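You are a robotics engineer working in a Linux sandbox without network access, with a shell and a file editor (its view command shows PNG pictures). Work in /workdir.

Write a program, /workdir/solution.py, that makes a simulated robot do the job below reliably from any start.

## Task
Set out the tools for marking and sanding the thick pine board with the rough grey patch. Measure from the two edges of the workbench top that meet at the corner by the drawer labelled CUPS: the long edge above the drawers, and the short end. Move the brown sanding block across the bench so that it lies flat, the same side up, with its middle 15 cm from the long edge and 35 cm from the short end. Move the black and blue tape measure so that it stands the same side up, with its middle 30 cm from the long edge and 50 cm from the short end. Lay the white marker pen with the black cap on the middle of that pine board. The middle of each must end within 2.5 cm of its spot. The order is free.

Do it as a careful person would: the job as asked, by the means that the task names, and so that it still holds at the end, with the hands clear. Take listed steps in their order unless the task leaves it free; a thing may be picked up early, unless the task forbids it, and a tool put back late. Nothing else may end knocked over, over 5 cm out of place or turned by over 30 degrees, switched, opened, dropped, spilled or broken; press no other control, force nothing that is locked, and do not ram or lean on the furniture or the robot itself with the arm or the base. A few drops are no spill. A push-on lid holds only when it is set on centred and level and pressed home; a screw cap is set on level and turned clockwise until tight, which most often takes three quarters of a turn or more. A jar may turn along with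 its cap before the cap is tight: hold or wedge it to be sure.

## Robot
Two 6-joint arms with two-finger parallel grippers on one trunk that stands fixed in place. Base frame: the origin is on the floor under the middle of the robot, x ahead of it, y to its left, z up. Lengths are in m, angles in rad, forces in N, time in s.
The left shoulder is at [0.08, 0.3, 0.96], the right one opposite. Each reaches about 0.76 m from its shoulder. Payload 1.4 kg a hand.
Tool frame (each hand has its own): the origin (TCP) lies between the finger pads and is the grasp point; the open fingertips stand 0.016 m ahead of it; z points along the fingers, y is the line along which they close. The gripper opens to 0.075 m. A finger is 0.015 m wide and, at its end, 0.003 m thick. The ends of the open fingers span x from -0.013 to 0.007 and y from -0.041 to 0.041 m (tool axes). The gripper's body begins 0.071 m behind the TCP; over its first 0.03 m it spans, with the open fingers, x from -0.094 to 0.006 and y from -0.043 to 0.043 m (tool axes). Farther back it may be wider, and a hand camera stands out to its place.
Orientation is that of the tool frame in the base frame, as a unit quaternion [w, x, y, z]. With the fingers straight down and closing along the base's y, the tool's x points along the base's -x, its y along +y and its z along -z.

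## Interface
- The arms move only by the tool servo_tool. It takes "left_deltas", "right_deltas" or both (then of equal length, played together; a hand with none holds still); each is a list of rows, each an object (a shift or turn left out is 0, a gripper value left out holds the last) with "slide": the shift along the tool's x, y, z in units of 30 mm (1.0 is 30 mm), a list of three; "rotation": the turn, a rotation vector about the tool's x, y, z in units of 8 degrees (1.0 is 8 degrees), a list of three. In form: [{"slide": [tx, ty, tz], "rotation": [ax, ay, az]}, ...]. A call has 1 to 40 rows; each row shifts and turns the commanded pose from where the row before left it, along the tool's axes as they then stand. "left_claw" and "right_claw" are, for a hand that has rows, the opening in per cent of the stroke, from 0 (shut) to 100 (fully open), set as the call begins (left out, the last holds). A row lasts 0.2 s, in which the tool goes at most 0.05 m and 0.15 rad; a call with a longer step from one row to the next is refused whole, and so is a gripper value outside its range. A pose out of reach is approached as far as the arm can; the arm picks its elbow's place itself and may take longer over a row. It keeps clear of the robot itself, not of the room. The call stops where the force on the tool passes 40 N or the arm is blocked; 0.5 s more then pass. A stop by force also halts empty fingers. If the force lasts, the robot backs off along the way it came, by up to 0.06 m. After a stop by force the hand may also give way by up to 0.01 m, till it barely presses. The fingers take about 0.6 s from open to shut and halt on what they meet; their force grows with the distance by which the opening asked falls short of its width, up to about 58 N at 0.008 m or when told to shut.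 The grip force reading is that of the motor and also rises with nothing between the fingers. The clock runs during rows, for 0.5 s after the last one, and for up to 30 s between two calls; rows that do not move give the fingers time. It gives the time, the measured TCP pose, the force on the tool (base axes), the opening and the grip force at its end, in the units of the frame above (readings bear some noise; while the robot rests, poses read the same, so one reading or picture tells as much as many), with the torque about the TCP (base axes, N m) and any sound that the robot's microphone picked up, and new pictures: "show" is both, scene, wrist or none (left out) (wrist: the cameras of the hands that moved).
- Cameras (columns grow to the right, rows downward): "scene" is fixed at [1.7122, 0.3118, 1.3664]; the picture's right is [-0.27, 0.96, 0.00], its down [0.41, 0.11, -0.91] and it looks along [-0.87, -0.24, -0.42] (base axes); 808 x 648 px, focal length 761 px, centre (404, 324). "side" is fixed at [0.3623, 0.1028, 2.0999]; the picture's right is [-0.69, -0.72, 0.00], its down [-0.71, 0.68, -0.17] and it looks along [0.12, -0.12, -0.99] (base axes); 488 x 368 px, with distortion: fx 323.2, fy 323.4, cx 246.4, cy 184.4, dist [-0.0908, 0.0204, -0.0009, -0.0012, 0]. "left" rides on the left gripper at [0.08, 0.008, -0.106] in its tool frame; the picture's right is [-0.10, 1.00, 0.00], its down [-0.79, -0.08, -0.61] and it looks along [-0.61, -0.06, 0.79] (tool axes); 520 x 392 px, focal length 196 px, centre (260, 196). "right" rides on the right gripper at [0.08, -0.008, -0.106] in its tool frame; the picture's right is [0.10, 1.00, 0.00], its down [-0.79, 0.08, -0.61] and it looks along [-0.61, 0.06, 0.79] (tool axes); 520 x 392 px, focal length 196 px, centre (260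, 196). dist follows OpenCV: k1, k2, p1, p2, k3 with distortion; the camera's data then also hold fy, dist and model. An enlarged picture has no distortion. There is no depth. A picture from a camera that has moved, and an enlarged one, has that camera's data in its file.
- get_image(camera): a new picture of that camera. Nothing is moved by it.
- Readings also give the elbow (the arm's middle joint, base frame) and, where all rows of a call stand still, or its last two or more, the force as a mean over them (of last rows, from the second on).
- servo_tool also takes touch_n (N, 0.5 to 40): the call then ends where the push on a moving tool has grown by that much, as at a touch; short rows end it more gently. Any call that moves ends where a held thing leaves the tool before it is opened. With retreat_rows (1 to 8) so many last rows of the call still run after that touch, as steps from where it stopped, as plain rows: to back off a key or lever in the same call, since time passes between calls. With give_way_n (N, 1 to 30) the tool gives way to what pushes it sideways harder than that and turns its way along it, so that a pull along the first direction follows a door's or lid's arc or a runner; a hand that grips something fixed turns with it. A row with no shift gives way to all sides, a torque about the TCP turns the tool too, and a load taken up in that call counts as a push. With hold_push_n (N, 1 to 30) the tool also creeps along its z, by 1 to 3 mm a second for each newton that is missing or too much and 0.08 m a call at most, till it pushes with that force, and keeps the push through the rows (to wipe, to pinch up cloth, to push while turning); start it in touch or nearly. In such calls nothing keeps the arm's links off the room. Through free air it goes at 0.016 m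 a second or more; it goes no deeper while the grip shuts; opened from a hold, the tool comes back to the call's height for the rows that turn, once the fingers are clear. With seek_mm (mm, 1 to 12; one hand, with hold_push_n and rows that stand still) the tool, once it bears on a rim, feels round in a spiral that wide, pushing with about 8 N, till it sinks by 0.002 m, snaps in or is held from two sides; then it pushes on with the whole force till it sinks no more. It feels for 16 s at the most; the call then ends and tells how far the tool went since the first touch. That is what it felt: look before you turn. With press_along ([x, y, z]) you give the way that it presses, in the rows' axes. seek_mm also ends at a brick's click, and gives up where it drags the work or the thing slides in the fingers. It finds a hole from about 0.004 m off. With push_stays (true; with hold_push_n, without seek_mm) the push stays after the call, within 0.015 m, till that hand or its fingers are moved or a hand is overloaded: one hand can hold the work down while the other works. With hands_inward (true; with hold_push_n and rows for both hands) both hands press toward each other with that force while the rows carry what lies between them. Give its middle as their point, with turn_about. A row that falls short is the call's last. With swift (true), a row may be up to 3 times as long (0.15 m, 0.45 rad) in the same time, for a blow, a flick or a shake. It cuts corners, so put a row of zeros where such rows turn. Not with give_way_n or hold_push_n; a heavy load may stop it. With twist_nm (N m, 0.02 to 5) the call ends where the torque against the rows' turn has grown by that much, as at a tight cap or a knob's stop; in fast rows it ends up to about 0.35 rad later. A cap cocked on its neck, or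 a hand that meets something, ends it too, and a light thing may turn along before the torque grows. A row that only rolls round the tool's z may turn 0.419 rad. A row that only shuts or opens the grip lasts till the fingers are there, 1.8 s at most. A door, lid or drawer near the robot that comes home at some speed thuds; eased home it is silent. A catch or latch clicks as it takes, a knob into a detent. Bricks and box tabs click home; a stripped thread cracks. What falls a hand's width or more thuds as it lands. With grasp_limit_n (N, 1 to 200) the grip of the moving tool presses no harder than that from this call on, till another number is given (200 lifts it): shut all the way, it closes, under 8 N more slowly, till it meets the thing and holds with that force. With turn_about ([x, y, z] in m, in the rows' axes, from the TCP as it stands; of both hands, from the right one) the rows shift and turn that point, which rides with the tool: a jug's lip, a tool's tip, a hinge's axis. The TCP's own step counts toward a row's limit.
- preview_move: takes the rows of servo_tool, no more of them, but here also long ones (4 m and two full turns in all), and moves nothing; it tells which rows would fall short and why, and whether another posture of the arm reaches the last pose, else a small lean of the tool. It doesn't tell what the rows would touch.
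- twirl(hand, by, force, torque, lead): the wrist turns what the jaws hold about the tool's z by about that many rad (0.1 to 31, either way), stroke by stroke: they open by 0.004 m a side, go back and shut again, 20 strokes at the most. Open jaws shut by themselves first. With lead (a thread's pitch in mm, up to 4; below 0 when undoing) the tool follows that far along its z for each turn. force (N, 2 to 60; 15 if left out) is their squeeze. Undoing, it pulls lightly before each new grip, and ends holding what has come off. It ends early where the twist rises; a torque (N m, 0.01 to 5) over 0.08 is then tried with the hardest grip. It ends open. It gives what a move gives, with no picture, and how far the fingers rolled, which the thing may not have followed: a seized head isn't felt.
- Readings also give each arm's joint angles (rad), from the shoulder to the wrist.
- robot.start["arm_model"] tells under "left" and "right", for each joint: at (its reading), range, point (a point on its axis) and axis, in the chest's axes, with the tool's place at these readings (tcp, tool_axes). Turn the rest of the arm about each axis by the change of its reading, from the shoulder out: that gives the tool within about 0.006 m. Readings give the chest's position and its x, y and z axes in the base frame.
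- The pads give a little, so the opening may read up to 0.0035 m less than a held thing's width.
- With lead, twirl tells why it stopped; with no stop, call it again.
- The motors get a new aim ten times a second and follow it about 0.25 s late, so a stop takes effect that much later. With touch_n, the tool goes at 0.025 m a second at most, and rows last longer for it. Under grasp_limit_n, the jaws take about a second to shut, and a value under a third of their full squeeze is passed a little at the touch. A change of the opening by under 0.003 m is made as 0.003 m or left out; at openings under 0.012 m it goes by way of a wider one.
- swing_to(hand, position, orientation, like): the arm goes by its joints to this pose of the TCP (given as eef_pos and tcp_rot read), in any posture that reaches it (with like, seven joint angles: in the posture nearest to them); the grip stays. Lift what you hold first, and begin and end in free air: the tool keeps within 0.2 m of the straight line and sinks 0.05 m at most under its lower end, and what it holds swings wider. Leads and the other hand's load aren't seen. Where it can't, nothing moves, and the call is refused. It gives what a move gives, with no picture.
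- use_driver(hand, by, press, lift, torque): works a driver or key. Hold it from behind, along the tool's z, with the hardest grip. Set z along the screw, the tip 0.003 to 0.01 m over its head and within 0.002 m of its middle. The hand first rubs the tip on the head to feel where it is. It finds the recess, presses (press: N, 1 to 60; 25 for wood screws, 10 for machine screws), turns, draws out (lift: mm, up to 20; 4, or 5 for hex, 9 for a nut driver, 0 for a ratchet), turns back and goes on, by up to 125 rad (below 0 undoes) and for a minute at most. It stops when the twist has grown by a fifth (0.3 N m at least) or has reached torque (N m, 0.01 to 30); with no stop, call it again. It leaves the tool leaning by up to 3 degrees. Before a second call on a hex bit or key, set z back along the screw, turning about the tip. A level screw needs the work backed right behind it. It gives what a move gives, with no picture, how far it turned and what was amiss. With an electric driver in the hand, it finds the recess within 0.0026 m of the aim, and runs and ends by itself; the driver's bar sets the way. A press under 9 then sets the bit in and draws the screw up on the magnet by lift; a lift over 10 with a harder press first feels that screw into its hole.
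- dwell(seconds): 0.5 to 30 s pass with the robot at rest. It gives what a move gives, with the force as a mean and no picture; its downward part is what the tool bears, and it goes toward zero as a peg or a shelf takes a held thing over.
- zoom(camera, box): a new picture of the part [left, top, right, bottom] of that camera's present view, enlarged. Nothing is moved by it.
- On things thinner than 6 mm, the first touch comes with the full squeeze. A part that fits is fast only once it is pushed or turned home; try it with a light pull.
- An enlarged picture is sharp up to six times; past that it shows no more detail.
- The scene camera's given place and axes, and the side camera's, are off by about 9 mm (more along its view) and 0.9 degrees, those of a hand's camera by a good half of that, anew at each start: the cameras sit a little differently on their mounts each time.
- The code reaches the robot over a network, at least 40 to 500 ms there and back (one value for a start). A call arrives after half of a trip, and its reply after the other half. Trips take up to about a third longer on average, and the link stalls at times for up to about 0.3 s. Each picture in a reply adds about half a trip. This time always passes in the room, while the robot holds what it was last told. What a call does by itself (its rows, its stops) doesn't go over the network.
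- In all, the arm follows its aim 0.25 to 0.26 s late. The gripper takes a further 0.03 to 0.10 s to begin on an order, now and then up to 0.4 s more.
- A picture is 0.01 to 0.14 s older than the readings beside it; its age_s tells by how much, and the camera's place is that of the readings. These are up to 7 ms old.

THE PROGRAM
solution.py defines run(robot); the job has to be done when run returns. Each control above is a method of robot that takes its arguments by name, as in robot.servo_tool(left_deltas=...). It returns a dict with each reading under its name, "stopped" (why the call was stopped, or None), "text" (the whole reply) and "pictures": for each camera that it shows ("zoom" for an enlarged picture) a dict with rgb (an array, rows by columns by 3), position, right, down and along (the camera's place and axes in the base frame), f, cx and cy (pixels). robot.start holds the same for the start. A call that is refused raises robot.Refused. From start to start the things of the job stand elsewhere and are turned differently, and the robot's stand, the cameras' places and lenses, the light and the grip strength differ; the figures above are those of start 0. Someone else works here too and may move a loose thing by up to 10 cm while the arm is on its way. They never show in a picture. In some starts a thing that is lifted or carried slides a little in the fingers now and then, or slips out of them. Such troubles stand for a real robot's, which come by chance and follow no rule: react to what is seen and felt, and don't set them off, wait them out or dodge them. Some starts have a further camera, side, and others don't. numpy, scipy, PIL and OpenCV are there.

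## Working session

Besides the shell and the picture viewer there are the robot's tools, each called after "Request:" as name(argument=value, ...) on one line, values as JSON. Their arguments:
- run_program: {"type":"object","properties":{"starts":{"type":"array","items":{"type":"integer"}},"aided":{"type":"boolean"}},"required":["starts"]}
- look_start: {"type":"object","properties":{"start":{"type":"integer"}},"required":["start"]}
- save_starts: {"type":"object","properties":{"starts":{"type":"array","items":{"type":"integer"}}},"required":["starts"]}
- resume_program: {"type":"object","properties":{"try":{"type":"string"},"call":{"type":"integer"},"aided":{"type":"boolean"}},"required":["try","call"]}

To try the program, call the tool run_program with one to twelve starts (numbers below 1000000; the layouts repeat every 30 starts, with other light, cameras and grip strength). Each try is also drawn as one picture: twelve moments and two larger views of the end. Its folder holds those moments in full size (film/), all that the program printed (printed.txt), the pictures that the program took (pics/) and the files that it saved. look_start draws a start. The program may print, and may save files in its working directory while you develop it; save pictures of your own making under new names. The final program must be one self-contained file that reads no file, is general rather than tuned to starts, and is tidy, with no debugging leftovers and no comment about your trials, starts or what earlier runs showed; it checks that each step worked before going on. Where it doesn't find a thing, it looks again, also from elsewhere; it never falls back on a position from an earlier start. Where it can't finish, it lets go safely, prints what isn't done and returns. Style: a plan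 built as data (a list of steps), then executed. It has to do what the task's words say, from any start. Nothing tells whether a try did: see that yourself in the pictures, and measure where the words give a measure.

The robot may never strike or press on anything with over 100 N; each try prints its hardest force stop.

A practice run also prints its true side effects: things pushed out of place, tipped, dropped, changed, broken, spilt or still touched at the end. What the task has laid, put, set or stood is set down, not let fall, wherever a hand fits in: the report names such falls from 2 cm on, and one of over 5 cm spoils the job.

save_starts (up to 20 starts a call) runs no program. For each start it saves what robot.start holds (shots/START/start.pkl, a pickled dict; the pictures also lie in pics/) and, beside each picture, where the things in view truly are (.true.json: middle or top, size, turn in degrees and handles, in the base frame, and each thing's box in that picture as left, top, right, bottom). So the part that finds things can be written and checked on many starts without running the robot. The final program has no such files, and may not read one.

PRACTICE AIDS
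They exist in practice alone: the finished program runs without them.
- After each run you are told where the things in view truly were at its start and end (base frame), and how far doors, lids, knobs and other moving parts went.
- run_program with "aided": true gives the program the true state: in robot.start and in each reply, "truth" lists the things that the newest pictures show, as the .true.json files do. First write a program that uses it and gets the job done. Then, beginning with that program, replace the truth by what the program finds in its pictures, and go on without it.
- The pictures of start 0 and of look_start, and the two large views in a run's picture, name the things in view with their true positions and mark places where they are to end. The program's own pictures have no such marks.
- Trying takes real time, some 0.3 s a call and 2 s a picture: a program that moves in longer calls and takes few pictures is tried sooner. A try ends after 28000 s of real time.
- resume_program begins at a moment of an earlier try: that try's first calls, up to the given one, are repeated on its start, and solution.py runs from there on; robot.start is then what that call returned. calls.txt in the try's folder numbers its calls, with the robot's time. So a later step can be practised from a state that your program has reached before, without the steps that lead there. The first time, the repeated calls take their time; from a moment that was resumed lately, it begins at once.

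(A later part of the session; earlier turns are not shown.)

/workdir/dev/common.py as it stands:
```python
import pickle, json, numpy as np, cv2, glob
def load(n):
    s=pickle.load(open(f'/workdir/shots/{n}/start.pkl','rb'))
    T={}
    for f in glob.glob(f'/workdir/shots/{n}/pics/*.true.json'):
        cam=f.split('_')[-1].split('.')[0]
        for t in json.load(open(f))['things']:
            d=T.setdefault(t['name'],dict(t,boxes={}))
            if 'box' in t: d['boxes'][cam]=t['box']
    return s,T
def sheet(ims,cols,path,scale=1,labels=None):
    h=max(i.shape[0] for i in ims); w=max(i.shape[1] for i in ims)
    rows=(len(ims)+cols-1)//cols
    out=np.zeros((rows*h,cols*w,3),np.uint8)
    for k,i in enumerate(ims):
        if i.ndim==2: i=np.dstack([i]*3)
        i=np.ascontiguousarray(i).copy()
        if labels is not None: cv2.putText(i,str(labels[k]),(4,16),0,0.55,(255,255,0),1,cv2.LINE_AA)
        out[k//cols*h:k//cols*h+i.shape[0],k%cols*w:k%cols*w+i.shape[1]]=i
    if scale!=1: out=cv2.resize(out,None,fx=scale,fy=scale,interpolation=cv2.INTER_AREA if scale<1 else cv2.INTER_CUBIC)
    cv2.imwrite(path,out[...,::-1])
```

Request:
run_program(starts=[16,7,11])

```text
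start 16: the program ran to its end; ended at 97 s after 30 calls; force stops 0; side effects: none; picture: runs/005_start16/film.png
truly, at the start (base frame, m): marker pen middle [0.378, -0.144, 0.909], turned 0.0 degrees; pine board middle [0.715, -0.248, 0.909], turned 107.0 degrees; tape measure middle [0.455, -0.058, 0.933], turned -90.0 degrees; workbench top [0.9, -0.57, 0.9], turned -90.0 degrees; sanding block middle [0.73, 0.104, 0.915], turned 0.0 degrees; workbench end top [0.8, 0.25, 0.9], turned -90.0 degrees; kitchen scale tare button middle [0.394, 0.285, 0.919], slid to -0.0 (shut 0.0, open 0.002); kitchen scale middle [0.48, 0.34, 0.909], turned -90.0 degrees; cups drawer middle [0.514, 0.134, 0.746], slid to 0.0 (shut 0.0, open 0.33); dial middle [0.68, 0.39, 0.948], turned to 0.0 degrees (shut 0.0, open 355.0); kitchen timer middle [0.68, 0.39, 0.917], turned -75.0 degrees; tools drawer middle [0.514, -0.656, 0.746], slid to 0.0 (shut 0.0, open 0.33); tape drawer middle [0.514, -0.261, 0.746], slid to 0.0 (shut 0.0, open 0.33)
truly, at the end (base frame, m): marker pen middle [0.378, -0.144, 0.909], turned 0.0 degrees; pine board middle [0.715, -0.248, 0.909], turned 107.0 degrees; tape measure middle [0.455, -0.058, 0.933], turned -90.0 degrees; workbench top [0.9, -0.57, 0.9], turned -90.0 degrees; sanding block middle [0.73, 0.104, 0.915], turned 0.0 degrees; workbench end top [0.8, 0.25, 0.9], turned -90.0 degrees; kitchen scale tare button middle [0.394, 0.285, 0.919], slid to -0.0 (shut 0.0, open 0.002); kitchen scale middle [0.48, 0.34, 0.909], turned -90.0 degrees; tape drawer middle [0.514, -0.261, 0.746], slid to 0.0 (shut 0.0, open 0.33); dial middle [0.68, 0.39, 0.948], turned to 0.0 degrees (shut 0.0, open 355.0); kitchen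 timer middle [0.68, 0.39, 0.917], turned -75.0 degrees; tools drawer middle [0.514, -0.656, 0.746], slid to 0.0 (shut 0.0, open 0.33); cups drawer middle [0.514, 0.134, 0.746], slid to 0.0 (shut 0.0, open 0.33)
truly, parts that move: kitchen scale tare button slides from 0 (shut) to 2 (open) mm: -0 at the start, -0 to -0 on the way, -0 at the end; cups drawer slides from 0 (shut) to 330 (open) mm: 0 at the start, 0 to 0 on the way, 0 at the end; dial turns from 0 (shut) to 355 (open) degrees: 0 at the start, 0 to 0 on the way, 0 at the end; tools drawer slides from 0 (shut) to 330 (open) mm: 0 at the start, 0 to 0 on the way, 0 at the end; tape drawer slides from 0 (shut) to 330 (open) mm: 0 at the start, 0 to 0 on the way, 0 at the end
 0.5 0.3] F [4.2, -0.9, 3.3] open 0.0751 0.0 None 
left look t 10.3 p [0.6516 0.1403 1.0403] err [-1.3 -0.8  3.6] [0.1 0.  0.2] F [4.8, -1.9, 3.1] open 0.0751 0.0 None 
left look t 13.4 p [0.4472 0.0808 1.0348] err [  0.8   3.  -12.6] [0.7 1.3 0.2] F [-3.5, 1.3, -4.5] open 0.0751 0.1 None 
left look t 16.3 p [ 0.3473 -0.0434  1.1198] err [ 6.4  1.3 -5.9] [0.7 0.4 0.2] F [0.7, -0.1, -1.3] open 0.0751 0.0 None 
left look t 23.2 p [0.5056 0.2659 1.1209] err [ 2.1 -1.7 -4.8] [-0.4  0.4 -0.1] F [1.3, -0.7, 0.4] open 0.0751 0.0 None 
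left look t 31.3 p [0.4826 0.092  1.2013] err [ 1.9 -0.9 -7.5] [0.6 0.6 0. ] F [1.5, -0.5, -0.1] open 0.0751 0.1 None 
left look t 40.6 p [0.4582 0.2065 1.2617] err [ 1.5 -1.8 -3.3] [-0.2  0.4 -0.1] F [0.5, -0.3, 0.0] open 0.0751 0.0 None 
left look t 46.5 p [0.372  0.3006 1.0101] err [-0.2  0.6  2.1] [ 0.1 -0.5 -0.3] F [1.0, -1.1, 2.7] open 0.0751 0.1 None 
left  t 48.4 p [0.3032 0.4026 1.0285] err [ 3.2  2.6 -1.5] [0.2 0.2 0.2] F [2.8, 2.2, 1.3] open 0.0751 0.1 None 
right look t 51.0 p [ 0.3677 -0.3015  1.0082] err [-4.5 -1.5  0.2] [0.2 0.4 0. ] F [-4.4, -0.5, -2.1] open 0.0751 0.1 None 
right look t 53.3 p [ 0.3999 -0.1386  1.0087] err [-4.4  0.9  2.5] [0.3 0.2 0.3] F [-3.5, -2.2, -2.2] open 0.0751 0.1 None 
right look t 55.4 p [ 0.4563 -0.0693  1.0334] err [-2.3  0.6  1.8] [ 0.2  0.1 -0.1] F [-4.7, -4.2, -3.7] open 0.0751 0.0 None 
right look t 57.5 p [ 0.5627 -0.1666  1.0568] err [-1.3 -1.6  2.4] [ 0.1 -0.2 -0.2] F [4.6, 1.0, 3.2] open 0.0751 0.1 None 
right look t 59.4 p [ 0.6523 -0.1418  1.0383] err [-0.6 -0.7  1.6] [ 0.2 -0.2 -0.1] F [-12.2, -2.4, -4.4] open 0.0751 0.0 None 
right look t 62.5 p [ 0.4482 -0.0773  1.0442] err [ 1.8  0.5 -3.2] [-0.3  0.2  0.2] F [4.6, 1.8, 2.6] open 0.0751 0.1 None 
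right look t 65.0 p [0.3461 0.0443 1.1225] err [ 5.2 -0.4 -3.2] [-0.5  0.2 -0.1] F [2.8, 1.2, 1.2] open 0.0751 0.1 None 
right look t 72.0 p [ 0.5041 -0.2656  1.1252] err [ 0.6  2.  -0.5] [ 0.7 -0.  -0.3] F [1.5, 1.0, 2.0] open 0.0751 0.0 None 
right look t 80.1 p [ 0.4826 -0.0934  1.2053] err [ 1.9 -0.5 -3.5] [-0.4  0.3 -0.1] F [3.0, 0.0, 2.5] open 0.0751 0.0 None 
right look t 88.8 p [ 0.46   -0.2075  1.2597] err [ 3.3  0.8 -5.3] [ 0.3  0.7 -0.5] F [0.7, -2.4, -3.5] open 0.0751 0.1 None 
right look t 94.7 p [ 0.373  -0.3007  1.0104] err [ 0.8 -0.7  2.4] [-0.4 -0.5  0.4] F [-1.6, 0.7, 0.8] open 0.0751 0.1 None 
right  t 96.6 p [ 0.3039 -0.4008  1.0302] err [ 3.9 -0.8  0.2] [-0.2 -0.1 -0.5] F [3.9, -1.3, 2.4] open 0.0751 0.0 None

start 7: the program ran to its end; ended at 109 s after 30 calls; force stops 0; side effects: none; picture: runs/005_start7/film.png
truly, at the start (base frame, m): marker pen middle [0.42, -0.059, 0.909], turned 0.0 degrees; pine board middle [0.628, -0.249, 0.909], turned -149.0 degrees; tape measure middle [0.45, 0.04, 0.933], turned -90.0 degrees; workbench top [0.9, -0.47, 0.9], turned -90.0 degrees; sanding block middle [0.713, 0.206, 0.915], turned 0.0 degrees; workbench end top [0.8, 0.35, 0.9], turned -90.0 degrees; kitchen scale tare button middle [0.394, 0.385, 0.919], slid to -0.0 (shut 0.0, open 0.002); kitchen scale middle [0.48, 0.44, 0.909], turned -90.0 degrees; cups drawer middle [0.514, 0.234, 0.746], slid to 0.0 (shut 0.0, open 0.33); tools drawer middle [0.514, -0.556, 0.746], slid to 0.0 (shut 0.0, open 0.33); dial middle [0.68, 0.49, 0.948], turned to 0.0 degrees (shut 0.0, open 355.0); kitchen timer middle [0.68, 0.49, 0.917], turned -75.0 degrees
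truly, at the end (base frame, m): marker pen middle [0.42, -0.059, 0.909], turned 0.0 degrees; pine board middle [0.628, -0.249, 0.909], turned -149.0 degrees; tape measure middle [0.45, 0.04, 0.933], turned -90.0 degrees; workbench top [0.9, -0.47, 0.9], turned -90.0 degrees; sanding block middle [0.713, 0.206, 0.915], turned 0.0 degrees; workbench end top [0.8, 0.35, 0.9], turned -90.0 degrees; kitchen scale tare button middle [0.394, 0.385, 0.919], slid to -0.0 (shut 0.0, open 0.002); kitchen scale middle [0.48, 0.44, 0.909], turned -90.0 degrees; tools drawer middle [0.514, -0.556, 0.746], slid to 0.0 (shut 0.0, open 0.33); cups drawer middle [0.514, 0.234, 0.746], slid to 0.0 (shut 0.0, open 0.33); dial middle [0.68, 0.49, 0.948], turned to 0.0 degrees (shut 0.0, open 355.0); kitchen timer middle [0.68, 0.49, 0.917], turned -75.0 degrees; tape drawer middle [0.514, -0.161, 0.746], slid to 0.0 (shut 0.0, open 0.33)
truly, parts that move: kitchen scale tare button slides from 0 (shut) to 2 (open) mm: -0 at the start, -0 to -0 on the way, -0 at the end; cups drawer slides from 0 (shut) to 330 (open) mm: 0 at the start, 0 to 0 on the way, 0 at the end; tools drawer slides from 0 (shut) to 330 (open) mm: 0 at the start, 0 to 0 on the way, 0 at the end; dial turns from 0 (shut) to 355 (open) degrees: 0 at the start, 0 to 0 on the way, 0 at the end; tape drawer slides from 0 (shut) to 330 (open) mm: 0 at the start, 0 to 0 on the way, 0 at the end
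 [-6.9, 1.3, -3.3] open 0.0751 0.1 None 
left look t 13.1 p [0.6532 0.1396 1.0293] err [ 0.3 -1.5 -7.4] [ 0.2  1.  -0.2] F [-2.8, 0.9, -0.9] open 0.0751 0.0 None 
left look t 16.6 p [0.4489 0.0774 1.0423] err [ 2.5 -0.4 -5.1] [ 0.2  0.2 -0. ] F [2.0, -0.6, 0.0] open 0.0751 0.0 None 
left look t 20.8 p [ 0.3465 -0.0437  1.1202] err [ 5.6  1.  -5.5] [0.6 0.1 0.1] F [2.8, -0.9, 1.2] open 0.0751 0.0 None 
left look t 28.2 p [0.5033 0.2661 1.1263] err [-0.2 -1.5  0.6] [-0.4  0.1 -0.2] F [2.1, -1.5, 1.2] open 0.0751 0.1 None 
left look t 36.8 p [0.4807 0.0931 1.2059] err [-0.   0.2 -2.9] [0.4 0.2 0.1] F [-0.4, -0.6, 1.2] open 0.0751 0.1 None 
left look t 47.2 p [0.4584 0.2078 1.2631] err [ 1.7 -0.5 -1.9] [-0.6  0.4  0.2] F [0.1, 0.7, -2.1] open 0.0751 0.1 None 
left look t 53.5 p [0.3734 0.3005 1.0108] err [1.2 0.5 2.8] [ 0.2 -0.4 -0.3] F [-0.1, -0.2, 0.7] open 0.0751 0.1 None 
left  t 55.9 p [0.303  0.4013 1.0286] err [ 3.   1.3 -1.4] [0.4 0.2 0. ] F [3.5, 0.8, 2.3] open 0.0751 0.1 None 
right look t 58.8 p [ 0.3678 -0.2988  1.0083] err [-4.4  1.2  0.3] [0.2 0.4 0.5] F [-3.7, 0.6, -1.0] open 0.0751 0.1 None 
right look t 61.6 p [ 0.4022 -0.1404  1.0054] err [-2.1 -0.9 -0.8] [-0.   0.1  0.2] F [-4.6, -2.9, -2.6] open 0.0751 0.1 None 
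right look t 63.9 p [ 0.4588 -0.071   1.0331] err [ 0.2 -1.1  1.5] [ 0.1 -0.1 -0.1] F [-5.9, -3.8, -3.6] open 0.0751 0.1 None 
right look t 66.5 p [ 0.5604 -0.1657  1.0576] err [-3.6 -0.7  3.2] [-0.3  0.1 -0. ] F [-6.4, -1.7, -3.1] open 0.0751 0.0 None 
right look t 68.9 p [ 0.6518 -0.1409  1.0417] err [-1.1  0.2  5. ] [-0.1 -0.2 -0.1] F [-9.0, -2.6, -3.1] open 0.0751 0.1 None 
right look t 72.4 p [ 0.4504 -0.0788  1.0426] err [ 4.  -1.  -4.8] [-0.4  0.2  0.2] F [3.2, 0.8, 1.5] open 0.0751 0.1 None 
right look t 75.4 p [0.3454 0.0453 1.115 ] err [  4.5   0.6 -10.7] [-1.   0.3  0.1] F [1.0, 0.4, -0.1] open 0.0751 0.1 None 
right look t 82.7 p [ 0.5041 -0.2655  1.1228] err [ 0.6  2.1 -2.9] [0.5 0.4 0.1] F [-0.7, 0.3, -0.9] open 0.0751 0.0 None 
right look t 91.3 p [ 0.4797 -0.0922  1.2052] err [-1.   0.7 -3.6] [-0.5  0.2  0.3] F [0.0, 0.9, -1.4] open 0.0751 0.1 None 
right look t 100.4 p [ 0.4591 -0.2065  1.2594] err [ 2.4  1.8 -5.6] [ 0.3  0.7 -0.2] F [0.5, -1.2, -1.5] open 0.0751 0.0 None 
right look t 106.8 p [ 0.3716 -0.3007  1.0097] err [-0.6 -0.7  1.7] [-0.6 -0.6  0.5] F [-0.2, 0.0, 0.9] open 0.0751 0.1 None 
right  t 109.2 p [ 0.3023 -0.4011  1.0272] err [ 2.3 -1.1 -2.8] [-0.2  0.2 -0.2] F [2.3, 0.2, 0.9] open 0.0751 0.1 None

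start 11: the program ran to its end; ended at 101 s after 32 calls; force stops 0; side effects: none; picture: runs/005_start11/film.png
truly, at the start (base frame, m): marker pen middle [0.479, 0.043, 0.909], turned 0.0 degrees; pine board middle [0.694, -0.105, 0.909], turned 82.0 degrees; tape measure middle [0.596, 0.086, 0.933], turned -90.0 degrees; workbench top [0.95, -0.47, 0.9], turned -90.0 degrees; sanding block middle [0.748, 0.313, 0.915], turned 0.0 degrees; workbench end top [0.85, 0.35, 0.9], turned -90.0 degrees; kitchen scale middle [0.53, 0.44, 0.909], turned -90.0 degrees; cups drawer middle [0.564, 0.234, 0.746], slid to 0.0 (shut 0.0, open 0.33); tape drawer middle [0.564, -0.161, 0.746], slid to 0.0 (shut 0.0, open 0.33); tools drawer middle [0.564, -0.556, 0.746], slid to 0.0 (shut 0.0, open 0.33)
truly, at the end (base frame, m): marker pen middle [0.479, 0.043, 0.909], turned 0.0 degrees; pine board middle [0.694, -0.105, 0.909], turned 82.0 degrees; tape measure middle [0.596, 0.086, 0.933], turned -90.0 degrees; workbench top [0.95, -0.47, 0.9], turned -90.0 degrees; sanding block middle [0.748, 0.313, 0.915], turned 0.0 degrees; workbench end top [0.85, 0.35, 0.9], turned -90.0 degrees; kitchen scale tare button middle [0.444, 0.385, 0.919], slid to -0.0 (shut 0.0, open 0.002); kitchen scale middle [0.53, 0.44, 0.909], turned -90.0 degrees; tools drawer middle [0.564, -0.556, 0.746], slid to 0.0 (shut 0.0, open 0.33); cups drawer middle [0.564, 0.234, 0.746], slid to 0.0 (shut 0.0, open 0.33); dial middle [0.73, 0.49, 0.948], turned to 0.0 degrees (shut 0.0, open 355.0); tape drawer middle [0.564, -0.161, 0.746], slid to 0.0 (shut 0.0, open 0.33)
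truly, parts that move: cups drawer slides from 0 (shut) to 330 (open) mm: 0 at the start, 0 to 0 on the way, 0 at the end; tape drawer slides from 0 (shut) to 330 (open) mm: 0 at the start, 0 to 0 on the way, 0 at the end; tools drawer slides from 0 (shut) to 330 (open) mm: 0 at the start, 0 to 0 on the way, 0 at the end; kitchen scale tare button slides from 0 (shut) to 2 (open) mm: -0 at the start, -0 to -0 on the way, -0 at the end; dial turns from 0 (shut) to 355 (open) degrees: 0 at the start, 0 to 0 on the way, 0 at the end
 F [-8.5, 2.7, -4.0] open 0.0749 0.1 None 
left look t 14.6 p [0.6529 0.14   1.0362] err [-0.  -1.1 -0.5] [ 0.1  0.2 -0.2] F [8.8, -2.1, 4.3] open 0.0749 0.0 None 
left look t 17.8 p [0.448  0.0765 1.0437] err [ 1.6 -1.3 -3.7] [ 0.1  0.4 -0.1] F [1.7, -0.3, 0.3] open 0.0749 0.1 None 
left look t 20.9 p [ 0.345  -0.0457  1.1181] err [ 4.1 -1.  -7.6] [ 0.7  0.1 -0. ] F [2.8, -1.3, 1.6] open 0.0749 0.1 None 
left look t 27.9 p [0.504  0.2648 1.1226] err [ 0.5 -2.8 -3.1] [-0.7  0.4 -0.1] F [-2.0, 0.9, -2.7] open 0.0749 0.0 None 
left look t 36.0 p [0.48   0.0919 1.2067] err [-0.7 -1.  -2.1] [0.5 0.3 0. ] F [-3.4, 0.4, -2.8] open 0.0749 0.0 None 
left look t 45.4 p [0.4597 0.2072 1.2608] err [ 3.  -1.1 -4.2] [-0.1  0.6 -0.1] F [2.5, -0.9, 2.5] open 0.0749 0.1 None 
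left look t 51.4 p [0.3722 0.3006 1.0111] err [0.  0.6 3.1] [ 0.5 -0.5 -0.3] F [0.1, -0.8, 0.2] open 0.0749 0.0 None 
left  t 53.3 p [0.3028 0.4007 1.0285] err [ 2.8  0.7 -1.5] [0.2 0.  0.1] F [3.3, 0.9, 1.3] open 0.0749 0.1 None 
right look t 55.0 p [ 0.3698 -0.3011  1.0084] err [-2.4 -1.1  0.4] [0.1 0.1 0. ] F [-4.4, -0.5, -2.4] open 0.0749 0.1 None 
right look t 57.4 p [ 0.4022 -0.1393  1.0082] err [-2.1  0.2  2. ] [ 0.3 -0.  -0.1] F [-4.4, -2.1, -2.6] open 0.0749 0.1 None 
right look t 59.4 p [ 0.4581 -0.0701  1.0342] err [-0.5 -0.2  2.6] [ 0.3 -0.2 -0.1] F [-6.2, -3.9, -4.0] open 0.0749 0.0 None 
right look t 61.5 p [ 0.5624 -0.1644  1.0571] err [-1.6  0.6  2.7] [-0.2 -0.5  0.2] F [-2.0, -0.6, 0.9] open 0.0749 0.0 None 
right look t 63.5 p [ 0.6529 -0.14    1.0386] err [-0.   1.1  1.9] [-0.  -0.4  0.2] F [-0.5, -0.2, 0.3] open 0.0749 0.0 None 
right look t 66.7 p [ 0.4504 -0.0777  1.0443] err [ 4.   0.1 -3.1] [-0.2 -0.1  0.2] F [6.2, 1.5, 3.2] open 0.0749 0.2 None 
right look t 69.3 p [0.3438 0.0446 1.1181] err [ 2.9 -0.1 -7.6] [-1.   0.1 -0.1] F [-0.2, -0.8, -1.9] open 0.0749 0.1 None 
right look t 76.3 p [ 0.5032 -0.265   1.124 ] err [-0.3  2.6 -1.7] [0.5 0.4 0.3] F [2.5, 1.4, 3.2] open 0.0749 0.0 None 
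right look t 84.5 p [ 0.4785 -0.0916  1.2114] err [-2.2  1.3  2.6] [-0.7 -0.9  0.2] F [-4.8, 1.2, -3.7] open 0.0749 0.0 None 
right look t 93.3 p [ 0.459  -0.2074  1.2608] err [ 2.3  0.9 -4.2] [ 0.   0.7 -0.2] F [-1.0, -1.6, -3.8] open 0.0749 0.0 None 
right look t 99.2 p [ 0.3728 -0.3004  1.0113] err [ 0.6 -0.4  3.3] [-0.5 -0.6  0.7] F [1.4, 0.3, 1.1] open 0.0749 0.1 None 
right  t 101.2 p [ 0.3025 -0.4004  1.0293] err [ 2.5 -0.4 -0.7] [-0.3  0.2 -0. ] F [6.1, -0.6, 2.6] open 0.0749 0.1 None
```

```bash
cd /workdir/dev; python3 -c "
from common import *
L=pickle.load(open('../runs/005_start7/log.pkl','rb'))
ims=[r['pictures'][t[0]]['rgb'] for t,r in L if t[0] in('left','right') and t[1]=='look']
sheet(ims[:10]+ims[18:20],4,'../view/a.png',0.95)
ims=[]
for n in (16,7,11):
  L=pickle.load(open(f'../runs/005_start{n}/log.pkl','rb'))
  ims+=[r['pictures']['zoom']['rgb'] for t,r in L if t[0]=='zoom' and t[1]=='scene']
sheet(ims,3,'../view/b.png',0.8)
"
```

```text
(no output)
```

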